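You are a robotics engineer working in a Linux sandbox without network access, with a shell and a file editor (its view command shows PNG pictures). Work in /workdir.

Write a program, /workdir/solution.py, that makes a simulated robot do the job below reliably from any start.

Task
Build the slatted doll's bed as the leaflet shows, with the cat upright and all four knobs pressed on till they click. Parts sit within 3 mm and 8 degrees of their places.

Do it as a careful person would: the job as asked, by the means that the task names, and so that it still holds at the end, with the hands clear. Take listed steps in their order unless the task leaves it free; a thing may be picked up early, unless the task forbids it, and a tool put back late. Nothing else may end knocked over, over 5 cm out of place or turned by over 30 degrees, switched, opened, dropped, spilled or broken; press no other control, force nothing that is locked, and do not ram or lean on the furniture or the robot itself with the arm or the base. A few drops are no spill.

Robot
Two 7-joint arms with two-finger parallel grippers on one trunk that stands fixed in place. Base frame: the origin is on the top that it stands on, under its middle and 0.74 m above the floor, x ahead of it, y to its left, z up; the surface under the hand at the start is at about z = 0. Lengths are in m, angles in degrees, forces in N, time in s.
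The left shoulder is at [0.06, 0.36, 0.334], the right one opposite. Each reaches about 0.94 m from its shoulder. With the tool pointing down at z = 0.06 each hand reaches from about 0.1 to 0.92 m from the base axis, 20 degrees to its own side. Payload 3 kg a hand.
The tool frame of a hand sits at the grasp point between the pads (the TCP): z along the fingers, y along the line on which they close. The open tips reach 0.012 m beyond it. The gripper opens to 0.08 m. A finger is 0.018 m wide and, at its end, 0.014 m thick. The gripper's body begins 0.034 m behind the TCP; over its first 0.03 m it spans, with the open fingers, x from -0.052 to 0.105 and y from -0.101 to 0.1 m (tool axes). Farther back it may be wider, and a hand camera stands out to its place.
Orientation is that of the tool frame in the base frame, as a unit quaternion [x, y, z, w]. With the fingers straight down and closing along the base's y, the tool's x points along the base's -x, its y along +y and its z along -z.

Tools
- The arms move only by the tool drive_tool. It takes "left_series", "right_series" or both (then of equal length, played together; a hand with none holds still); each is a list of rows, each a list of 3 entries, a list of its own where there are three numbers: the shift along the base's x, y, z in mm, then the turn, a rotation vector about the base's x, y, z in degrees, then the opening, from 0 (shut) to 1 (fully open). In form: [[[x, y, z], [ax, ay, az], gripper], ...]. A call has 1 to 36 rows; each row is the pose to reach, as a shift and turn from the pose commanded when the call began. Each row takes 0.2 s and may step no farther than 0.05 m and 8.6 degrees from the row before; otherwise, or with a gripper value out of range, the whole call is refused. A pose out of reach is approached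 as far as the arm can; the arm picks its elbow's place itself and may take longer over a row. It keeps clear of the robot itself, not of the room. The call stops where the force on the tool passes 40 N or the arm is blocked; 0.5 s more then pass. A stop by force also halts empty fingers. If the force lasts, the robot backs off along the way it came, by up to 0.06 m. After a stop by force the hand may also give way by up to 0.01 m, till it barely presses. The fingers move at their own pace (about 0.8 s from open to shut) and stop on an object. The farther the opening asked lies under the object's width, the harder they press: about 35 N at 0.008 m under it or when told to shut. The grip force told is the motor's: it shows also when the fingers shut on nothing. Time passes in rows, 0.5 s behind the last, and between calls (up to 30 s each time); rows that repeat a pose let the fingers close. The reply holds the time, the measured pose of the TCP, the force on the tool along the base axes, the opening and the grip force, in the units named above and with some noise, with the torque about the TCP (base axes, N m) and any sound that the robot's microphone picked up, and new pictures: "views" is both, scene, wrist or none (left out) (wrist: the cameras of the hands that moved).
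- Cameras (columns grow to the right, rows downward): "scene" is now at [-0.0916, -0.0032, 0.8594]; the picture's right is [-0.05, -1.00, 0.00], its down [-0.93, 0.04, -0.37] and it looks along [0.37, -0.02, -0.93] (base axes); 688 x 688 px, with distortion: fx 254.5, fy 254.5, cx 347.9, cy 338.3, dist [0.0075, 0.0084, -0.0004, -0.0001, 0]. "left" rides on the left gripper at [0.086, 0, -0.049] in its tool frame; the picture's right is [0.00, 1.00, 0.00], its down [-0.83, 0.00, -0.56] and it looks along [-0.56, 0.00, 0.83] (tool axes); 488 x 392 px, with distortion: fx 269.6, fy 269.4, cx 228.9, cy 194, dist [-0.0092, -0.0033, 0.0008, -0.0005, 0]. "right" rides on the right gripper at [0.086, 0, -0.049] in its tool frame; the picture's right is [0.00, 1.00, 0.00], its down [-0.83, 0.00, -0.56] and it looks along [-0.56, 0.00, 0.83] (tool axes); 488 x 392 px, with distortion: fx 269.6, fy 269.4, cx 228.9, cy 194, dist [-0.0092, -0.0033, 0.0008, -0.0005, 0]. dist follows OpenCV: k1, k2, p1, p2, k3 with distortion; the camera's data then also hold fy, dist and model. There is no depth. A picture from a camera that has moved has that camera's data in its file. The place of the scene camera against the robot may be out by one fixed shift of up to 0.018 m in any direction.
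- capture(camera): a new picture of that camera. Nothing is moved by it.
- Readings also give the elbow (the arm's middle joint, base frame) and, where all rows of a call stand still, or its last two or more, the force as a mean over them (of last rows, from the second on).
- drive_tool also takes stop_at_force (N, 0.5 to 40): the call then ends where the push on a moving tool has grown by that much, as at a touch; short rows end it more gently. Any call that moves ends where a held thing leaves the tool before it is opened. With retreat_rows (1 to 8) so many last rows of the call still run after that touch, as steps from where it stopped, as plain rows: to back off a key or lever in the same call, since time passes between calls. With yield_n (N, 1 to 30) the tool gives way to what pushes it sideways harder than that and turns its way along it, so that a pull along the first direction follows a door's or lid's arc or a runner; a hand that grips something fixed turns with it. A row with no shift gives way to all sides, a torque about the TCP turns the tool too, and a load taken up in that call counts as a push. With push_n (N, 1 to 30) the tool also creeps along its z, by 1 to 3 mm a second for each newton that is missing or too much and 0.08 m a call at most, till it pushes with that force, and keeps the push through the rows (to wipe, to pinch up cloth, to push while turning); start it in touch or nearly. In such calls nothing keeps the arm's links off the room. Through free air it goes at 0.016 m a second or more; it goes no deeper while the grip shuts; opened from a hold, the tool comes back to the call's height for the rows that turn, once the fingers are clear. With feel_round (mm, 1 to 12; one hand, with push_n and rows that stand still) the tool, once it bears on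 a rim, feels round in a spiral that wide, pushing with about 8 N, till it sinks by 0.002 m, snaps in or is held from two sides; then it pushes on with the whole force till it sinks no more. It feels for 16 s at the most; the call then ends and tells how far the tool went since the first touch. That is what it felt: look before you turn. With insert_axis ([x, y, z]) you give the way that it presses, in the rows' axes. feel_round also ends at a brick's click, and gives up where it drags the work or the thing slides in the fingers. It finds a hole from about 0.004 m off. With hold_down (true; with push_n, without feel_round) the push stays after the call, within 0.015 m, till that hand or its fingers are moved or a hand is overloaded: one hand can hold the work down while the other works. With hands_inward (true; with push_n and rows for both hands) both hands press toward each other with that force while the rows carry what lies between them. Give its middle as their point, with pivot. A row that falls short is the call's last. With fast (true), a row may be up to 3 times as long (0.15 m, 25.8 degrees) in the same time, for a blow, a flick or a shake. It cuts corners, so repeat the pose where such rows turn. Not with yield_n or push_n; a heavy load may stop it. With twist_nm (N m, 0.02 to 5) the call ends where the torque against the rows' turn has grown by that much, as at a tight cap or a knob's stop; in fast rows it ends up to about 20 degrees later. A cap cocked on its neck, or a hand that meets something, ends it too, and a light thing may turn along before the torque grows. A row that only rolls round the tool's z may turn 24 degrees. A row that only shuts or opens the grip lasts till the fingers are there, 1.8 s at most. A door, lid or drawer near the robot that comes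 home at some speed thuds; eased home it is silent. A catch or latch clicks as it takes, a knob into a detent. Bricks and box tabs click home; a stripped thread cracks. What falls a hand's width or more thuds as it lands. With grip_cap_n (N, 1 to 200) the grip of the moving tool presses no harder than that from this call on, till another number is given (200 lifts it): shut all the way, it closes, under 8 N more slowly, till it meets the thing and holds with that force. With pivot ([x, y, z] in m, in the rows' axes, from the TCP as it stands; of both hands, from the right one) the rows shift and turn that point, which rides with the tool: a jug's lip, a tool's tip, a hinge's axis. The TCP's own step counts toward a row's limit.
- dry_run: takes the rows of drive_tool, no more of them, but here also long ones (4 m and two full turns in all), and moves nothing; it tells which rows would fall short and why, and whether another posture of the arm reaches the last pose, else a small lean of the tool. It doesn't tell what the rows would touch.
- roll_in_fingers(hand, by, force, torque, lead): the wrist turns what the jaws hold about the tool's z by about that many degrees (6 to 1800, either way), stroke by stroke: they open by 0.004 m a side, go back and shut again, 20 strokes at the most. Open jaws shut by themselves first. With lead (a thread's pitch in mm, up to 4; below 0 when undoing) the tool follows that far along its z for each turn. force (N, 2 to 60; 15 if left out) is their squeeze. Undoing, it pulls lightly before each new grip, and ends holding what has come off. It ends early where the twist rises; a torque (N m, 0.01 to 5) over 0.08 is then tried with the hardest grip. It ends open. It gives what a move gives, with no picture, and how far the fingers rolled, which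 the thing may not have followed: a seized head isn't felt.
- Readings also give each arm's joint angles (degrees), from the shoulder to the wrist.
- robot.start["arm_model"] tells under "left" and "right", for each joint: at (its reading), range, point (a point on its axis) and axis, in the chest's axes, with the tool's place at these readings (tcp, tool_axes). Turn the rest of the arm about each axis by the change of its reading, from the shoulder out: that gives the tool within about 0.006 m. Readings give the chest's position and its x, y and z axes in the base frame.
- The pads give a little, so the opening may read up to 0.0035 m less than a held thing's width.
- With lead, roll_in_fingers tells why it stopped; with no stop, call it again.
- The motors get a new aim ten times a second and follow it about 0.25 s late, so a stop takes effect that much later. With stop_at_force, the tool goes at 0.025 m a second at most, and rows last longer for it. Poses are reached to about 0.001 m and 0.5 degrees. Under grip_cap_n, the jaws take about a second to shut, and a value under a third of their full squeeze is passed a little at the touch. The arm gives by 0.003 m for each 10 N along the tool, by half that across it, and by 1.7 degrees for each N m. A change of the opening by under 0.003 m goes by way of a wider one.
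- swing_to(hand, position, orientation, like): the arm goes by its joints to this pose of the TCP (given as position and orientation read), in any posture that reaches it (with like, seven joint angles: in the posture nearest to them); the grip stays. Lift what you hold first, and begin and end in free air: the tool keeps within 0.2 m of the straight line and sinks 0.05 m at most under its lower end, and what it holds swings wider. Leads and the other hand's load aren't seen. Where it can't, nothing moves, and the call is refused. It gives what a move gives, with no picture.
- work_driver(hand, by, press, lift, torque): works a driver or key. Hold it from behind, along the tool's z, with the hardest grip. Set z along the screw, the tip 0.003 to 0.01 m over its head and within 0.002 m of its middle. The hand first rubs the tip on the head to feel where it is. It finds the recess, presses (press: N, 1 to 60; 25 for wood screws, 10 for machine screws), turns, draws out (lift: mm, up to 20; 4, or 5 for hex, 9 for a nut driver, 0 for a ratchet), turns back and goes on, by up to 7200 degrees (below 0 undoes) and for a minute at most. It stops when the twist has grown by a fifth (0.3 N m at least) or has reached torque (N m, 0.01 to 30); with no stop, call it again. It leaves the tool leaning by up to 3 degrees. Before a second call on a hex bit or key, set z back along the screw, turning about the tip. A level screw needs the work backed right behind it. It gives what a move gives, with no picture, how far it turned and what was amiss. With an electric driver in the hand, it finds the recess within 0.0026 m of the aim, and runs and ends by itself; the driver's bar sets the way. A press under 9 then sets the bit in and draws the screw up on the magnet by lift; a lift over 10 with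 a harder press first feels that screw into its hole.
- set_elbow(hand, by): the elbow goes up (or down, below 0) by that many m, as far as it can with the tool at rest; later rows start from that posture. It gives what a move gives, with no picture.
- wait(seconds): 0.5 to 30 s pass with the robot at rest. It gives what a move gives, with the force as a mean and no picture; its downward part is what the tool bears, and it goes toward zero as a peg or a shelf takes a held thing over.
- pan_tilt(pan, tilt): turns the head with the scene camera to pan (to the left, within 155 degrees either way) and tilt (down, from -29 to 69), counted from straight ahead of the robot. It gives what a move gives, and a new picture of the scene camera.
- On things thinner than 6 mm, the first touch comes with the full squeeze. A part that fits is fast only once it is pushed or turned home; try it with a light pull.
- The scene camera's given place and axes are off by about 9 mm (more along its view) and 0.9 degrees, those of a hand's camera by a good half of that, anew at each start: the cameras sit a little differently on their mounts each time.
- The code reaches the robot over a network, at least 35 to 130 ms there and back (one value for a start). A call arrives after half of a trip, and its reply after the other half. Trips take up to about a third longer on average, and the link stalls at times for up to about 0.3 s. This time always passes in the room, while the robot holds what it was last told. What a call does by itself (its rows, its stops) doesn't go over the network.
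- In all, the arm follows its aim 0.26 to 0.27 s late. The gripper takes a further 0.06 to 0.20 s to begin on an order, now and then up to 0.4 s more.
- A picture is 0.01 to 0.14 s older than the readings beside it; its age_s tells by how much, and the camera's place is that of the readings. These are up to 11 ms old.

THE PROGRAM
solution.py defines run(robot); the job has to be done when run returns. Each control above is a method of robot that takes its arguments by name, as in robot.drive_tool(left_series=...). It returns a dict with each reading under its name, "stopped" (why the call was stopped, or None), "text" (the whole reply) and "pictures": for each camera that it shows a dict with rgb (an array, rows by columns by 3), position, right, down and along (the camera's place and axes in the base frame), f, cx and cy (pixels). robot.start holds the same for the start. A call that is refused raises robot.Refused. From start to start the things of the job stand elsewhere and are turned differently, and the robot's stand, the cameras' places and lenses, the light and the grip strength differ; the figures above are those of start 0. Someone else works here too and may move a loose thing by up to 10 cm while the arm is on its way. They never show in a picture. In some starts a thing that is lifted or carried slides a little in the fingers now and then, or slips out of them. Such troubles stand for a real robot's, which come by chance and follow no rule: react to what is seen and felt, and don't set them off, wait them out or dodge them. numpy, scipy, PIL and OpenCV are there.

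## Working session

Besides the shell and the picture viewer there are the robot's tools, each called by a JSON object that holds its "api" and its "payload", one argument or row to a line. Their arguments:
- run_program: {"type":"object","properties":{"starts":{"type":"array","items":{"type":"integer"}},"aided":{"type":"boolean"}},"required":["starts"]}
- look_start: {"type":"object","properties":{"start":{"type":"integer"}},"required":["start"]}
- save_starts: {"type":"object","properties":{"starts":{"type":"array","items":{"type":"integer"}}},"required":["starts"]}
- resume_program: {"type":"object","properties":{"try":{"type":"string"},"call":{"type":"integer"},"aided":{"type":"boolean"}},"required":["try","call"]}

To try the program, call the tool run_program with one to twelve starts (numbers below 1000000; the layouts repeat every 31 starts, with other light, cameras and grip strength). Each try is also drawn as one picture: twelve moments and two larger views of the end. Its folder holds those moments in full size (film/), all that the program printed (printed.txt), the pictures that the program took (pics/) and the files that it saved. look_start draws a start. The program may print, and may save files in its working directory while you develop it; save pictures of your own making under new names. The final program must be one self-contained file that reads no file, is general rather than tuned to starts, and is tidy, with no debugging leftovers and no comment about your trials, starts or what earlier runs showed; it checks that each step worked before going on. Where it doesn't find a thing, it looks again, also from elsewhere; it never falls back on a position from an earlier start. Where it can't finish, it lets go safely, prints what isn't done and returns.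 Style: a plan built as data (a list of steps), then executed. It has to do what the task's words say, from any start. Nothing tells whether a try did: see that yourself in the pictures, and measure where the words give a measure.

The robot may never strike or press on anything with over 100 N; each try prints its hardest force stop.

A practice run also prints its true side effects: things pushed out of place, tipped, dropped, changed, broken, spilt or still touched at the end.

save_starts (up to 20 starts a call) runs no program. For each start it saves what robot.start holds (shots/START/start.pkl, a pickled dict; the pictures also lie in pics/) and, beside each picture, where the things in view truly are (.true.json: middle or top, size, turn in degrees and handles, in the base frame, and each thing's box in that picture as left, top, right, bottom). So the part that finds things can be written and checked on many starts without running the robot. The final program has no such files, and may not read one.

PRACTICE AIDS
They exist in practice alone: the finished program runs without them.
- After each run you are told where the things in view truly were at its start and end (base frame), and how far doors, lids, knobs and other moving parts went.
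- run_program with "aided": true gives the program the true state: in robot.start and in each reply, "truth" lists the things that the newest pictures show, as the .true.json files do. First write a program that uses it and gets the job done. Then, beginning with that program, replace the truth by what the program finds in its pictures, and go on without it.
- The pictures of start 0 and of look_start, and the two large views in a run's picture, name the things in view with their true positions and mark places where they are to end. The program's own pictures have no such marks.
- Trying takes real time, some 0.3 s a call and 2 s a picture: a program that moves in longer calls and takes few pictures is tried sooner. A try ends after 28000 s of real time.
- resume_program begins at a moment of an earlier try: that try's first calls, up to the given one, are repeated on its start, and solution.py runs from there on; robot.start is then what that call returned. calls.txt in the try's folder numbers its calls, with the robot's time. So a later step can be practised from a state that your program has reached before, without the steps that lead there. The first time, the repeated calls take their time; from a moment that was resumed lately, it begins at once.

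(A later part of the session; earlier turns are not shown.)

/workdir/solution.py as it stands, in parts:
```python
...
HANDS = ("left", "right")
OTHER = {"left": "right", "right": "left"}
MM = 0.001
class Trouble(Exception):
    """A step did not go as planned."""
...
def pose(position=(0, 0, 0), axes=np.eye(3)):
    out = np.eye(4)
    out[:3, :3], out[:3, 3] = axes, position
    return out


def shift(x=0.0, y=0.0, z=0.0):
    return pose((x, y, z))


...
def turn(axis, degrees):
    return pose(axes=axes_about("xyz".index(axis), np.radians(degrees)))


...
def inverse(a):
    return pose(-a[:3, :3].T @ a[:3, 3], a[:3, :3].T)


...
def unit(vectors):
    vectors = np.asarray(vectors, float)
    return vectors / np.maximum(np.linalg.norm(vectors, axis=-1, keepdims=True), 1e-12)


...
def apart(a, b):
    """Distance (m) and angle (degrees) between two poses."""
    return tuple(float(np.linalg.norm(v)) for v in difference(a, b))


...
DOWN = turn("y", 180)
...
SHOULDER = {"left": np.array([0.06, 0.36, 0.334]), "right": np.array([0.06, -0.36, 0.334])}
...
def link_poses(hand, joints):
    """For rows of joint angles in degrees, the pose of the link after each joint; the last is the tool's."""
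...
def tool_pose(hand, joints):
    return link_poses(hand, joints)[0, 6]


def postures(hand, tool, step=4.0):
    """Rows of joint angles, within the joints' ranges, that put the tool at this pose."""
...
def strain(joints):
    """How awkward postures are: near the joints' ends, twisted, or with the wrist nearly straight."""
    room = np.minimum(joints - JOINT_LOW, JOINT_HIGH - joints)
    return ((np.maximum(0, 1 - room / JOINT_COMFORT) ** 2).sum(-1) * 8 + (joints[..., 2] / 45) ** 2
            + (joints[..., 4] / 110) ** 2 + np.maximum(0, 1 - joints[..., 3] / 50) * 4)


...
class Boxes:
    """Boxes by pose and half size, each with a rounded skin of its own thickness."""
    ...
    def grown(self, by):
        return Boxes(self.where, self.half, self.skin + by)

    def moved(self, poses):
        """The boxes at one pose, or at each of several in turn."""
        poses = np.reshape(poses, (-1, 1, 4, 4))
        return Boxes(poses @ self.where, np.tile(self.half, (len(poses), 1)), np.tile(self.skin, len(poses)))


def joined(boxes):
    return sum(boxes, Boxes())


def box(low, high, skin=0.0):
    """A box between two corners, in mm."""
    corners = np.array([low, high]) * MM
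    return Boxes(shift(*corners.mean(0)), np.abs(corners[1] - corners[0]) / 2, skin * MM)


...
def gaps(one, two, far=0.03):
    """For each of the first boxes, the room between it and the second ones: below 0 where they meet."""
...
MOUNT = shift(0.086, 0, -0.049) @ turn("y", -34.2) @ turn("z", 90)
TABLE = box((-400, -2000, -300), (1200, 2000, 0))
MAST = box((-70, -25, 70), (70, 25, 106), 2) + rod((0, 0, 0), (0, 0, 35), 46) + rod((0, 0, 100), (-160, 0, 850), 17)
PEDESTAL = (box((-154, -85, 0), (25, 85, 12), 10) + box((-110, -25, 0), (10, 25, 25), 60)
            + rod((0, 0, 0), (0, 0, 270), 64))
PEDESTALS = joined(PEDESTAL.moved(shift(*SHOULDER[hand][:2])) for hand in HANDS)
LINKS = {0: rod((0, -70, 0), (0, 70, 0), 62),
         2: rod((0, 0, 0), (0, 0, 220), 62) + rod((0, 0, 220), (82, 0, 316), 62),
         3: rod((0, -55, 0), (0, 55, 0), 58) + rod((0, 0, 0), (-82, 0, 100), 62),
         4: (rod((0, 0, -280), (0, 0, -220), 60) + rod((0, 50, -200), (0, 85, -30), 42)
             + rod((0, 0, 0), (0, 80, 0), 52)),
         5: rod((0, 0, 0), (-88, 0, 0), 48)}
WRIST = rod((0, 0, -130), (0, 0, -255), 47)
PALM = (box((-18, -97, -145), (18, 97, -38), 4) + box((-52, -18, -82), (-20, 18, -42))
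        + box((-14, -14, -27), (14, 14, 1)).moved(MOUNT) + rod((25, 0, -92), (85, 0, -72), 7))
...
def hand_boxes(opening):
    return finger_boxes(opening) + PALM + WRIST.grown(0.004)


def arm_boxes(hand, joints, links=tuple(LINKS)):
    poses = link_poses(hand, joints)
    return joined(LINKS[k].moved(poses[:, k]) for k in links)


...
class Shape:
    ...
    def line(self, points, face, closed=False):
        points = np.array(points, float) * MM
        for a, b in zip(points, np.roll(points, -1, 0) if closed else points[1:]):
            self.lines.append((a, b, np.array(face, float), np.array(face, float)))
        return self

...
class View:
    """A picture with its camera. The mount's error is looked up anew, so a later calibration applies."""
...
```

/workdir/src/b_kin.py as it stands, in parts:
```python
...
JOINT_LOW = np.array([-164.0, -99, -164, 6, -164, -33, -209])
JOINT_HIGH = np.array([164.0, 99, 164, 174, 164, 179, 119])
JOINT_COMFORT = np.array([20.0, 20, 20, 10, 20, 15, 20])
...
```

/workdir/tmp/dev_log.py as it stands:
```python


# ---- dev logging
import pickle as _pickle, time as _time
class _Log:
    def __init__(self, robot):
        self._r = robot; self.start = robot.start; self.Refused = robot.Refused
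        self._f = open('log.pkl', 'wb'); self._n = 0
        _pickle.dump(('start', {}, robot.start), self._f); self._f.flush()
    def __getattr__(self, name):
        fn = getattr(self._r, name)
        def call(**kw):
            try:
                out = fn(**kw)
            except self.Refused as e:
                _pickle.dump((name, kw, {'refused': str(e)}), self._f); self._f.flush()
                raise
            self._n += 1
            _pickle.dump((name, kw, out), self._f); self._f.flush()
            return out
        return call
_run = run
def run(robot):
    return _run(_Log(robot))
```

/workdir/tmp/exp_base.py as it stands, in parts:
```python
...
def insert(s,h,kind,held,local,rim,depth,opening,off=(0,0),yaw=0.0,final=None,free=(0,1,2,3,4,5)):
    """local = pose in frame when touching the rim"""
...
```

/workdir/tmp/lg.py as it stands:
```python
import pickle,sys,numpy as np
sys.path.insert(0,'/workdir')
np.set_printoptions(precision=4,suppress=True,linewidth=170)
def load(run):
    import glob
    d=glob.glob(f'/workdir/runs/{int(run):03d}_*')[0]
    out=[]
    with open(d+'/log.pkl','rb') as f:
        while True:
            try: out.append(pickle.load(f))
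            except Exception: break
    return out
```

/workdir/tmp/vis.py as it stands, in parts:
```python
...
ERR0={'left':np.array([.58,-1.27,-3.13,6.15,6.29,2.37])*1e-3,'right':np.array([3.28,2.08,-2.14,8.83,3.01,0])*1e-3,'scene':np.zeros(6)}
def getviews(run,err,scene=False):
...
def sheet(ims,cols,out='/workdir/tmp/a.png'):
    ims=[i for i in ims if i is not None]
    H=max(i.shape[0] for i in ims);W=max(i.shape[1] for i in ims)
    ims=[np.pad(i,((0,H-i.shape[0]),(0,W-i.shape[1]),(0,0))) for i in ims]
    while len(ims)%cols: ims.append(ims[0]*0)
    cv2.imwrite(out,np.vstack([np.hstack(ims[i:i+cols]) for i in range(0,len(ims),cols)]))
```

```bash
cd /workdir && cat > src/f_reach.py <<'EOF'


# ---------------------------------------------------------------- where an arm can be, and its ways

PARKED = np.array([-55.0, -35, 0, 125, 0, 90, -45])
ARM_MARGIN, BODY_MARGIN, TRAVEL_MARGIN = 0.012, 0.012, 0.015


class Arm:
    """One arm among obstacles, with the jaws at some opening and perhaps a load (boxes in the tool's axes)."""

    def __init__(self, hand, things, other_arm, opening=0.08, load=Boxes()):
        self.hand, self.things, self.opening, self.load = hand, things + TABLE, opening, load
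        self.foreign = MAST + PEDESTAL.moved(shift(*SHOULDER[OTHER[hand]][:2])) + other_arm
        self.body = self.foreign + PEDESTAL.moved(shift(*SHOULDER[hand][:2]))

    def hand_room(self, tools):
        """For tool poses, the least room from the hand and its load to the things and to the robot's body."""
        tools = np.reshape(tools, (-1, 4, 4))
        boxes = (hand_boxes(self.opening) + self.load).moved(tools)
        return tuple(gaps(boxes, others).reshape(len(tools), -1).min(1) for others in (self.things, self.body))

    def links_free(self, joints):
        """Which rows of joint angles keep the links clear of everything."""
        poses = link_poses(self.hand, joints)
        free = np.ones(len(poses), bool)
        around = self.things.grown(ARM_MARGIN)
        for k, link in LINKS.items():
            others = around + (self.foreign if k < 4 else self.body).grown(BODY_MARGIN)
            free[free] = gaps(link.moved(poses[free, k]), others, 0.001).reshape(-1, len(link)).min(1) > 0
        for k in (0, 2):
            palm = (PALM + WRIST).moved(np.linalg.inv(poses[free, k]) @ poses[free, 6])
            free[free] = gaps(palm, LINKS[k]).reshape(-1, len(PALM + WRIST)).min(1) > BODY_MARGIN
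        return free

    def posture(self, tool, near=None, limit=12.0):
        """The easiest free posture for a tool pose and its strain; with near, one that is also close to that."""
        rows = postures(self.hand, tool, 3.0)
        costs = strain(rows) + (0 if near is None else (((rows - near) / 25) ** 2).sum(1))
        order = np.argsort(costs)[:(costs < limit).sum()]
        for some in (order[:1], order[1:40]):
            free = some[self.links_free(rows[some])] if len(some) else some
            if len(free):
                return rows[free[0]], float(costs[free[0]])
        return None, np.inf

    def column(self, tool, joints, rise):
        """Postures along a straight shift of the tool, 3 cm apart at most, or None where the arm can't follow."""
        rows = [joints]
        count = int(np.ceil(np.linalg.norm(rise) / 0.03))
        for k in range(1, count + 1):
            rows.append(self.posture(shift(*np.multiply(rise, k / count)) @ tool, rows[-1], 14.0)[0])
            if rows[-1] is None or np.abs(rows[-1] - rows[-2]).max() > 25:
                return None
        return rows

    def clear(self, start, end):
        """Whether the even turn of all joints from one posture to another is free."""
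        rows = np.linspace(start, end, int(np.abs(end - start) @ [0.8, 0.8, 0.5, 0.5, 0.3, 0.3, 0.15] / 1.2) + 3)
        things, body = self.hand_room(link_poses(self.hand, rows)[:, 6])
        for room, margin in ((things, TRAVEL_MARGIN), (body, BODY_MARGIN)):
            if room.min() < min(margin, max(min(room[0], room[-1]) - 0.001, 0.002)):
                return False
        return bool(self.links_free(rows[1:-1]).all())

    def ladder(self, joints):
        """Postures that take the tool up from a posture in steps, as far as the arm gets."""
        rungs, tool = [joints], tool_pose(self.hand, joints)
        outward = unit((tool[:3, 3] - SHOULDER[self.hand]) * [1, 1, 0])
        while tool[2, 3] < 0.42:
            for aside in (0, 0.04, -0.04):
                higher = shift(*(outward * aside + [0, 0, 0.06])) @ tool
                rung = self.posture(higher, rungs[-1], 25.0)[0]
                if rung is not None and self.clear(rungs[-1], rung):
                    rungs, tool = rungs + [rung], higher
                    break
            else:
                break
        return rungs

    def way(self, start, end):
        """Postures to swing through, from the one after start to end; None if there is no free way."""
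        if self.clear(start, end):
            return [end]
        up, down = self.ladder(start), self.ladder(end)
        for i, j in sorted(itertools.product(range(len(up)), range(len(down))), key=lambda p: sum(p) + max(p)):
            if abs(up[i][0] - down[j][0]) + i + j and self.clear(up[i], down[j]):
                return self.straightened(up[:i + 1] + down[j::-1])
        for share, lean, bend in itertools.product((0.5, 0.0, 1.0), (-20, 10, -45), (110, 80)):
            high = np.array([up[-1][0] + share * (down[-1][0] - up[-1][0]), lean, 0, bend, 0, 70,
                             (up[-1][6] + down[-1][6]) / 2])
            if self.clear(up[-1], high) and self.clear(high, down[-1]):
                return self.straightened(up + [high] + down[::-1])
        return None

    def straightened(self, rows):
        out, i = [], 0
        while i < len(rows) - 1:
            i = next(j for j in range(len(rows) - 1, i, -1) if j == i + 1 or self.clear(rows[i], rows[j]))
            out.append(rows[i])
        return out


def camera_pose(target, distance, azimuth, lean):
    """The tool pose from which its camera looks at a point: toward the azimuth, leaning from straight down."""
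    camera = shift(*target) @ turn("z", azimuth) @ turn("y", -lean) @ DOWN @ turn("z", 90) @ shift(z=-distance)
    return camera @ inverse(MOUNT)
EOF
cat > src/g_rig.py <<'EOF'


# ---------------------------------------------------------------- driving the robot

class Dropped(Trouble):
    """What a hand held has left it."""


class Rig:
    """The robot's calls, with the last readings and what each hand holds."""

    def __init__(self, robot):
        self.robot, self.reading = robot, robot.start
        self.jaws = {hand: min(self.width(hand), 0.08) for hand in HANDS}
        self.holding = dict.fromkeys(HANDS)
        self.mount_errors = {name: np.zeros(6) for name in HANDS + ("scene",)}

    def tool(self, hand):
        return pose(self.reading[f"{hand}_position"], Rotation.from_quat(self.reading[f"{hand}_orientation"]).as_matrix())

    def joints(self, hand):
        return np.array(self.reading[f"{hand}_joint angles"], float)

    def width(self, hand):
        return float(self.reading[f"{hand}_grip_width"])

    def boxes(self, hand):
        return arm_boxes(hand, self.joints(hand)) + hand_boxes(self.width(hand)).moved(self.tool(hand))

    def heard(self, sound):
        return any(line.startswith("heard") and sound in line for line in self.reading["text"].splitlines())

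    def call(self, name, **arguments):
        try:
            self.reading = getattr(self.robot, name)(**arguments)
        except self.robot.Refused as refusal:
            raise Trouble(f"{name} was refused: {refusal}") from None
        for hand, width in self.holding.items():
            if width is not None and self.width(hand) < width - max(0.003, 0.25 * width):
                self.holding[hand] = None
                raise Dropped(hand)
        return self.reading["stopped"]

    def view(self, name):
        picture = self.robot.capture(camera=name)["pictures"][name]
        if name == "scene":
            view = View(name, picture, self.mount_errors)
        else:
            view = View(name, picture, self.mount_errors, self.tool(name), self.width(name))
        view.arm_boxes += MAST + PEDESTALS + joined(self.boxes(hand) for hand in HANDS if hand != name)
        return view

    def place_tool(self, hand, tool, like=None):
        """Swings to a pose; for a pose close by, this sets the tool more exactly than rows do."""
        like = self.joints(hand) if like is None else like
        stopped = self.call("swing_to", hand=hand, position=tool[:3, 3].tolist(), like=like.tolist(),
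                            orientation=Rotation.from_matrix(tool[:3, :3]).as_quat().tolist())
        if stopped or apart(self.tool(hand), tool)[0] > 0.006:
            raise Trouble(f"the {hand} arm did not get there ({stopped})")

    def swing(self, hand, joints, tool=None):
        """Turns all joints evenly, in pieces short enough for the tool to go nearly straight."""
        start = self.joints(hand)
        points = link_poses(hand, np.linspace(start, joints, 9))[:, 6, :3, 3]
        bow = np.linalg.norm(points - np.linspace(points[0], points[-1], 9), axis=1).max()
        if bow > 0.12 or points[:, 2].min() < min(points[0, 2], points[-1, 2]) - 0.03:
            self.swing(hand, (start + joints) / 2)
            self.swing(hand, joints, tool)
        else:
            self.place_tool(hand, tool_pose(hand, joints) if tool is None else tool, joints)

    def rows(self, hand, shifts, turns=None, **options):
        """Plays shifts (m) and turns (degrees) from the pose at hand; tells why they were stopped, if they were."""
        turns = np.zeros((len(shifts), 3)) if turns is None else turns
        rows = [[(np.asarray(step) / MM).tolist(), np.asarray(spin, float).tolist(), self.jaws[hand] / 0.08]
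                for step, spin in zip(shifts, turns)]
        return self.call("drive_tool", **{f"{hand}_series": rows}, **options)

    def slide(self, hand, offset, pace=0.012, **options):
        """Goes straight by an offset, at a pace in m per row."""
        count = int(np.clip(np.ceil(np.linalg.norm(offset) / pace), 1, 35))
        return self.rows(hand, np.outer(np.minimum(np.arange(1, count + 2) / count, 1), offset), **options)

    def set_jaws(self, hand, opening):
        self.jaws[hand] = float(np.clip(opening, 0, 0.08))
        if opening > 0:
            self.holding[hand] = None
        self.rows(hand, np.zeros((1, 3)))
EOF
cat > tmp/s1.py <<'EOF'

def other_boxes(rig,hand): return rig.boxes(OTHER[hand])
def go(rig,hand,tool,things,joints=None):
    arm=Arm(hand,things,other_boxes(rig,hand))
    if joints is None: joints,c=arm.posture(tool)
    if joints is None: return False
    if min(r.min() for r in arm.hand_room(tool_pose(hand,joints)))<0.012: return False
    way=arm.way(rig.joints(hand),joints)
    if way is None: print('no way',hand); return False
    try:
        for q in way: rig.swing(hand,q)
    except Trouble as e:
        print(e,q.round()); return False
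    return True
def run(robot):
    rig=Rig(robot); things=box((-400,-2000,0),(1200,2000,150))+box((500,-2000,0),(1200,2000,290))
    for h in HANDS:
        rig.slide(h,[0,0,max(0,0.37-rig.tool(h)[2,3])+0.001],0.04)
    for h in HANDS: go(rig,h,None,things,PARKED)
    truth=robot.capture(camera='scene')['truth']
    truth=truth['things'] if isinstance(truth,dict) else truth
    f=[t for t in truth+list(robot.start['truth']) if 'doll bed frame' in t['name']][0]
    c=np.array(f['centre'])*[1,1,2]
    for h in HANDS:
        away,back={'left':((.1,.4,.7),(.85,.55,.25)),'right':((-.5,-.2),(-.05,-.35,-.62))}[h]
        for x,ys,az,lean in ((.26,away,0,15),(.45,back,180,22)):
            for y in ys:
                d=0.42/np.cos(np.radians(lean)); tx=x+np.cos(np.radians(az))*d*np.sin(np.radians(lean))
                if go(rig,h,camera_pose((tx,y,0),d,az,lean),things): rig.view(h)
                else: print('skip',h,x,y)
        n=0
        for az,dist,lean in ((0,.27,12),(90,.21,28),(180,.27,12),(270,.21,28)):
            for da,dl in ((0,0),(25,0),(-25,0),(0,12),(45,10),(-45,10),(0,-10)):
                if go(rig,h,camera_pose(c,dist,az+da,lean+dl),things): rig.view(h); n+=1; break
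        print(h,'calib views',n,rig.reading['t'])
        go(rig,h,None,things,PARKED)
EOF
cat > build.sh <<'EOF'
#!/bin/bash
# usage: build.sh exp FILE | dev [FILE] | final
cd /workdir
case $1 in
 exp) cat src/[a-y]_*.py $2 tmp/dev_log.py > solution.py;;
 dev) cat src/[a-z]_*.py $2 tmp/dev_log.py > solution.py;;
 final) cat src/[a-z]_*.py | grep -v '#DEV$' > solution.py;;
esac
python -m py_compile solution.py && wc -l solution.py
EOF
./build.sh exp tmp/s1.py
cat > tmp/k8.py <<'EOF'
from vis import *
import time
print(camera_pose((0.4,0,0),0.4,0,34.2).round(3))
things=box((-400,-2000,0),(1200,2000,150))+box((500,-2000,0),(1200,2000,290))
for h in HANDS:
    o=OTHER[h]; arm=Arm(h,things,arm_boxes(o,PARKED)+hand_boxes(.08).moved(tool_pose(o,PARKED)))
    print(tool_pose(h,PARKED)[:3,3]); q0=PARKED
    away,back={'left':((.1,.4,.7),(.85,.55,.25)),'right':((-.5,-.2),(-.05,-.35,-.62))}[h]
    for x,ys,az,lean in ((.26,away,0,15),(.45,back,180,22)):
        for y in ys:
            d=0.42/np.cos(np.radians(lean)); tx=x+np.cos(np.radians(az))*d*np.sin(np.radians(lean))
            T=camera_pose((tx,y,0),d,az,lean); t=time.time(); q,c=arm.posture(T)
            w=arm.way(q0,q) if q is not None else None
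            print(h,x,y,T[:3,3].round(2),None if q is None else q.round(),round(c,1),arm.hand_room(T),w and len(w),round(time.time()-t,3)); q0=q if q is not None else q0
EOF
cd tmp && python k8.py
```

```text
806 solution.py
[[-1.    -0.     0.     0.261]
 [ 0.     1.     0.    -0.   ]
 [-0.    -0.    -1.     0.282]
 [ 0.     0.     0.     1.   ]]
[0.2655 0.6535 0.5157]
left 0.26 0.1 [0.33 0.1  0.35] [ 40. -22.  -1. 138.  12.  80.  35.] 0.0 (array([0.03]), array([0.03])) 1 0.01
left 0.26 0.4 [0.33 0.4  0.35] [ -8. -39.   1. 150.  -2.  88.  -7.] 0.0 (array([0.03]), array([0.03])) 1 0.007
left 0.26 0.7 [0.33 0.7  0.35] [-38. -13.  -8. 129. -16.  78. -40.] 0.0 (array([0.03]), array([0.03])) 1 0.007
left 0.45 0.85 [0.38 0.85 0.35] [ 20.  17. -86. 113.  32.  64. 101.] 3.8 (array([0.03]), array([0.03])) 1 0.01
left 0.45 0.55 [0.38 0.55 0.35] [   7.  -49.  -37.  154.  -27.   60. -190.] 0.8 (array([0.03]), array([0.03])) 1 0.011
left 0.45 0.25 [0.38 0.25 0.35] [  20.  -48.    1.  160.   -5.   57. -157.] 0.0 (array([0.03]), array([0.03])) 1 0.006
[ 0.2655 -0.6535  0.5157]
right 0.26 -0.5 [ 0.33 -0.5   0.35] [-25. -34.   2. 147.  -7.  85. -22.] 0.0 (array([0.03]), array([0.03])) 1 0.006
right 0.26 -0.2 [ 0.33 -0.2   0.35] [ 24. -32.   1. 146.   9.  84.  23.] 0.0 (array([0.03]), array([0.03])) 1 0.007
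right 0.45 -0.05 [ 0.38 -0.05  0.35] [  46.  -24.    1.  142.  -11.   54. -127.] 0.0 (array([0.03]), array([0.03])) 1 0.006
right 0.45 -0.35 [ 0.38 -0.35  0.35] [   2.  -53.    0.  163.   -0.   58. -178.] 0.0 (array([0.03]), array([0.03])) 1 0.007
right 0.45 -0.62 [ 0.38 -0.62  0.35] [  18.  -52.  -52.  146.  -38.   64. -190.] 1.5 (array([0.03]), array([0.03])) 1 0.006
```

{"api": "run_program", "payload": {
  "starts": [0,12,16],
  "aided": true
}}

```text
start 0: the program ran to its end; ended at 96 s after 58 calls; force stops 0; side effects: none; picture: runs/014_start0/film.png
truly, at the start (base frame, m): doll bed frame middle [0.315, 0.071, 0.025], turned -93.0 degrees; bed lath middle [0.301, -0.094, 0.006], turned -90.0 degrees; bed lath middle [0.286, -0.163, 0.006], turned -95.0 degrees; bed lath middle [0.305, -0.217, 0.006], turned -90.0 degrees; bed lath middle [0.129, -0.014, 0.006], turned 0.0 degrees; bed lath middle [0.146, -0.214, 0.006], turned 174.0 degrees; headboard slat middle [0.346, 0.407, 0.06], turned -85.0 degrees; headboard slat middle [0.35, 0.356, 0.06], turned -85.0 degrees; headboard slat middle [0.354, 0.304, 0.06], turned -85.0 degrees; headboard slat middle [0.358, 0.252, 0.06], turned -85.0 degrees; footboard panel middle [0.29, 0.327, 0.04], turned -85.0 degrees; tall bed post middle [0.407, 0.412, 0.069], turned -85.0 degrees; tall bed post middle [0.412, 0.361, 0.069], turned -85.0 degrees; head rail middle [0.425, -0.178, 0.008], turned -170.0 degrees; short bed post middle [0.474, 0.4, 0.043], turned -10.0 degrees; short bed post middle [0.187, 0.266, 0.043], turned -83.0 degrees
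truly, at the end (base frame, m): doll bed frame middle [0.315, 0.071, 0.025], turned -93.0 degrees; bed lath middle [0.301, -0.094, 0.006], turned -90.0 degrees; bed lath middle [0.286, -0.163, 0.006], turned -95.0 degrees; bed lath middle [0.305, -0.217, 0.006], turned -90.0 degrees; bed lath middle [0.129, -0.014, 0.006], turned 0.0 degrees; bed lath middle [0.146, -0.214, 0.006], turned 174.0 degrees; headboard slat middle [0.346, 0.407, 0.06], turned -85.0 degrees; headboard slat middle [0.35, 0.356, 0.06], turned -85.0 degrees; headboard slat middle [0.354, 0.304, 0.06], turned -85.0 degrees; headboard slat middle [0.358, 0.252, 0.06], turned -85.0 degrees; footboard panel middle [0.29, 0.327, 0.04], turned -85.0 degrees; tall bed post middle [0.407, 0.412, 0.069], turned -85.0 degrees; tall bed post middle [0.412, 0.361, 0.069], turned -85.0 degrees; head rail middle [0.425, -0.178, 0.008], turned -170.0 degrees; short bed post middle [0.474, 0.4, 0.043], turned -10.0 degrees; short bed post middle [0.187, 0.266, 0.043], turned -83.0 degrees
left calib views 4 47.7
right calib views 4 85.1

start 12: the program ran to its end; ended at 82 s after 47 calls; force stops 0; side effects: none; picture: runs/014_start12/film.png
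truly, at the start (base frame, m): doll bed frame middle [0.265, 0.52, 0.025], turned -90.0 degrees; bed lath middle [0.392, 0.463, 0.006], turned 179.0 degrees; bed lath middle [0.082, 0.522, 0.006], turned 28.0 degrees; bed lath middle [0.256, 0.2, 0.006], turned -76.0 degrees; bed lath middle [0.017, 0.208, 0.006], turned -26.0 degrees; bed lath middle [0.194, 0.092, 0.006], turned 85.0 degrees; headboard slat middle [0.155, 0.875, 0.06], turned -90.0 degrees; headboard slat middle [0.156, 0.823, 0.06], turned -90.0 degrees; headboard slat middle [0.156, 0.771, 0.06], turned -90.0 degrees; headboard slat middle [0.156, 0.719, 0.06], turned -90.0 degrees; footboard panel middle [0.094, 0.8, 0.04], turned -90.0 degrees; tall bed post middle [0.217, 0.876, 0.069], turned -90.0 degrees; tall bed post middle [0.218, 0.824, 0.069], turned -90.0 degrees; head rail middle [0.375, 0.272, 0.008], turned 170.0 degrees; short bed post middle [0.06, 0.659, 0.043], turned 28.0 degrees; short bed post middle [0.332, 0.939, 0.043], turned -24.0 degrees
truly, at the end (base frame, m): doll bed frame middle [0.265, 0.52, 0.025], turned -90.0 degrees; bed lath middle [0.392, 0.463, 0.006], turned 179.0 degrees; bed lath middle [0.082, 0.522, 0.006], turned 28.0 degrees; bed lath middle [0.256, 0.2, 0.006], turned -76.0 degrees; bed lath middle [0.017, 0.208, 0.006], turned -26.0 degrees; bed lath middle [0.194, 0.092, 0.006], turned 85.0 degrees; head rail middle [0.375, 0.272, 0.008], turned 170.0 degrees; short bed post middle [0.06, 0.659, 0.043], turned 28.0 degrees; foot rail middle [0.524, 0.16, 0.008], turned 112.0 degrees; flat knob middle [0.408, 0.661, 0.009], turned 168.0 degrees; flat knob middle [0.384, 0.59, 0.009], turned 44.0 degrees
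swing_to was refused: it found no way there; nothing moved [ 17. -82. -73. 173. -79.  85. -79.]
swing_to was refused: it found no way there; nothing moved [ 16. -77. -71. 173. -75.  83. -55.]
left calib views 4 58.2
right calib views 0 77.4

start 16: the program ran to its end; ended at 95 s after 52 calls; force stops 0; side effects: none; picture: runs/014_start16/film.png
truly, at the start (base frame, m): doll bed frame middle [0.208, 0.029, 0.025], turned 1.0 degrees; bed lath middle [0.167, -0.208, 0.006], turned 84.0 degrees; bed lath middle [0.562, -0.341, 0.006], turned 6.0 degrees; bed lath middle [0.255, -0.317, 0.006], turned -90.0 degrees; bed lath middle [0.253, -0.365, 0.006], turned -95.0 degrees; bed lath middle [0.283, -0.441, 0.006], turned -96.0 degrees; headboard slat middle [0.303, 0.351, 0.06], turned -70.0 degrees; headboard slat middle [0.321, 0.302, 0.06], turned -70.0 degrees; headboard slat middle [0.339, 0.254, 0.06], turned -70.0 degrees; headboard slat middle [0.356, 0.205, 0.06], turned -70.0 degrees; footboard panel middle [0.27, 0.259, 0.04], turned -70.0 degrees; tall bed post middle [0.361, 0.373, 0.069], turned -70.0 degrees; tall bed post middle [0.379, 0.324, 0.069], turned -70.0 degrees; head rail middle [0.384, -0.311, 0.008], turned 9.0 degrees; short bed post middle [0.144, 0.172, 0.043], turned -141.0 degrees; short bed post middle [0.407, 0.055, 0.043], turned 72.0 degrees
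truly, at the end (base frame, m): doll bed frame middle [0.208, 0.029, 0.025], turned 1.0 degrees; bed lath middle [0.167, -0.208, 0.006], turned 84.0 degrees; bed lath middle [0.562, -0.341, 0.006], turned 6.0 degrees; bed lath middle [0.255, -0.317, 0.006], turned -90.0 degrees; bed lath middle [0.253, -0.365, 0.006], turned -95.0 degrees; bed lath middle [0.283, -0.441, 0.006], turned -96.0 degrees; headboard slat middle [0.303, 0.351, 0.06], turned -70.0 degrees; headboard slat middle [0.321, 0.302, 0.06], turned -70.0 degrees; headboard slat middle [0.339, 0.254, 0.06], turned -70.0 degrees; headboard slat middle [0.356, 0.205, 0.06], turned -70.0 degrees; footboard panel middle [0.27, 0.259, 0.04], turned -70.0 degrees; tall bed post middle [0.361, 0.373, 0.069], turned -70.0 degrees; tall bed post middle [0.379, 0.324, 0.069], turned -70.0 degrees; head rail middle [0.384, -0.311, 0.008], turned 9.0 degrees; short bed post middle [0.144, 0.172, 0.043], turned -141.0 degrees; short bed post middle [0.407, 0.055, 0.043], turned 72.0 degrees
left calib views 4 52.6
right calib views 4 87.5
```

```bash
cd /workdir && cat > tmp/lg.py <<'EOF'
import pickle,sys,numpy as np,glob
sys.path.insert(0,'/workdir')
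np.set_printoptions(precision=4,suppress=True,linewidth=170)
def rundir(run,start=None):
    return sorted(glob.glob(f'/workdir/runs/{int(run):03d}_*' if start is None else f'/workdir/runs/{int(run):03d}_start{start}'))[0]
def load(run,start=None):
    if isinstance(run,tuple): run,start=run
    out=[]
    with open(rundir(run,start)+'/log.pkl','rb') as f:
        while True:
            try: out.append(pickle.load(f))
            except Exception: break
    return out
EOF
cat > tmp/v1.py <<'EOF'
from vis import *
V=getviews((int(sys.argv[1]),int(sys.argv[2])),{k:np.zeros(6) for k in ERR0},True)
ims=[cv2.resize(v.rgb[...,::-1],(488,392)) for v in V[3:]]
for i,im in enumerate(ims): cv2.putText(im,str(i+3)+V[i+3].name[0],(5,25),0,.8,(0,0,255),2)
sheet(ims,4)
EOF
cd tmp && python v1.py 14 12; df -h /workdir | tail -1; du -sh ../runs/014_start12
```

```text
/dev/vda        252G  1.8G   80G   3% /
22M	../runs/014_start12
```

View /workdir/tmp/a.png

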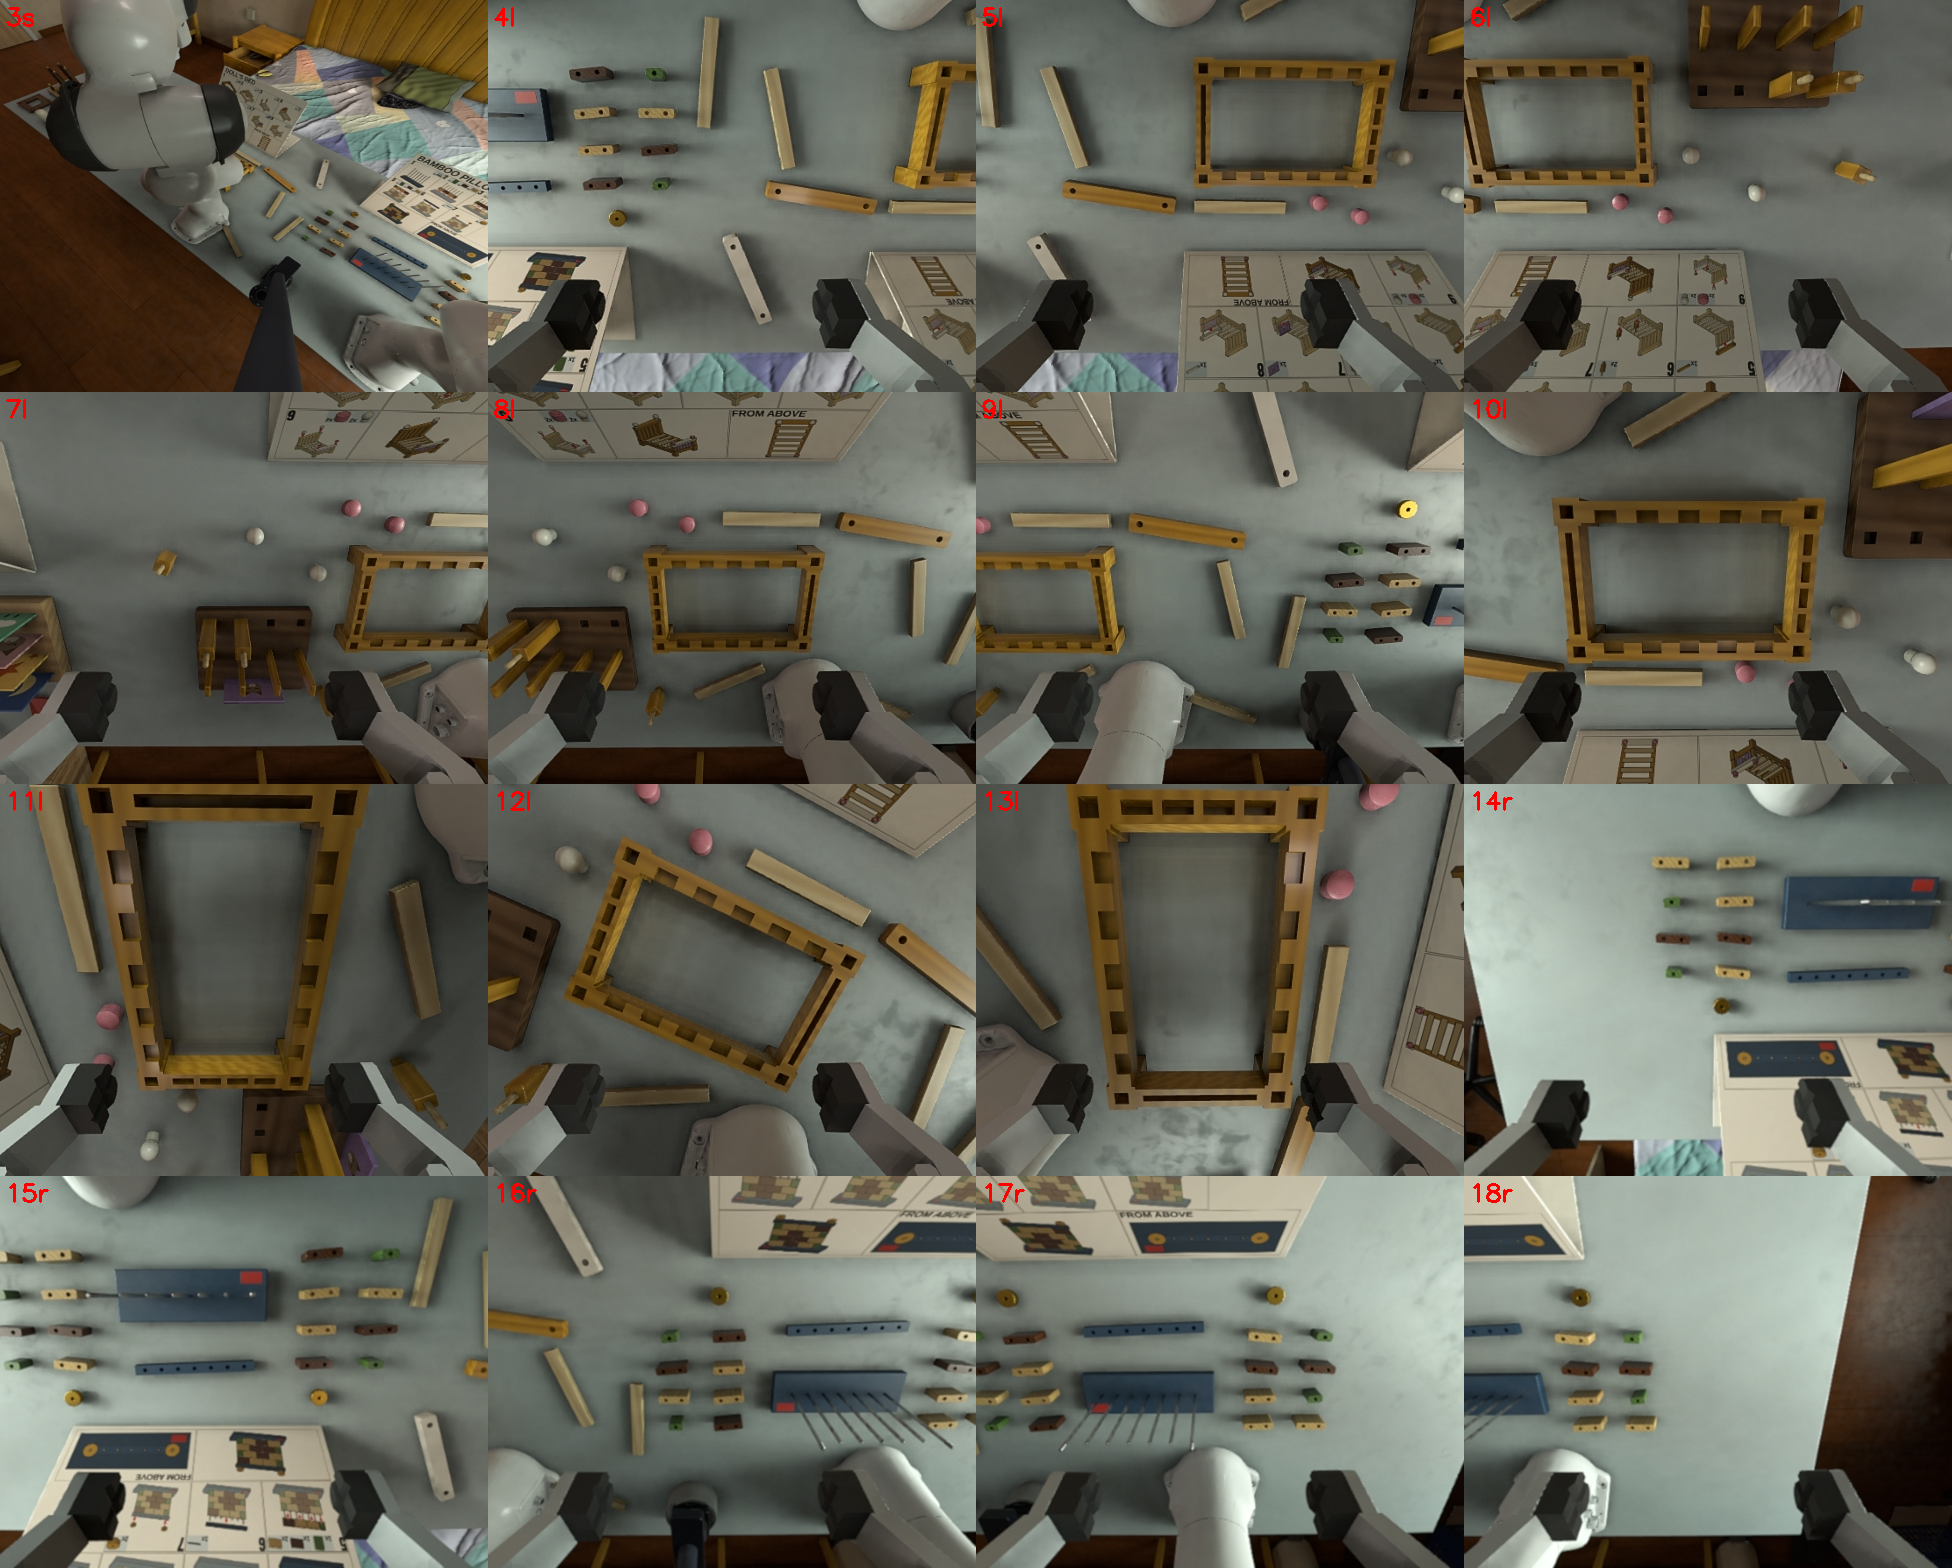

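```bash
cd /workdir && sed -i 's/JOINT_HIGH = np.array(\[164.0, 99, 164, 174, 164, 179, 119\])/JOINT_HIGH = np.array([164.0, 99, 164, 170, 164, 160, 119])/' src/b_kin.py && ./build.sh exp tmp/s1.py
```

```text
806 solution.py
```

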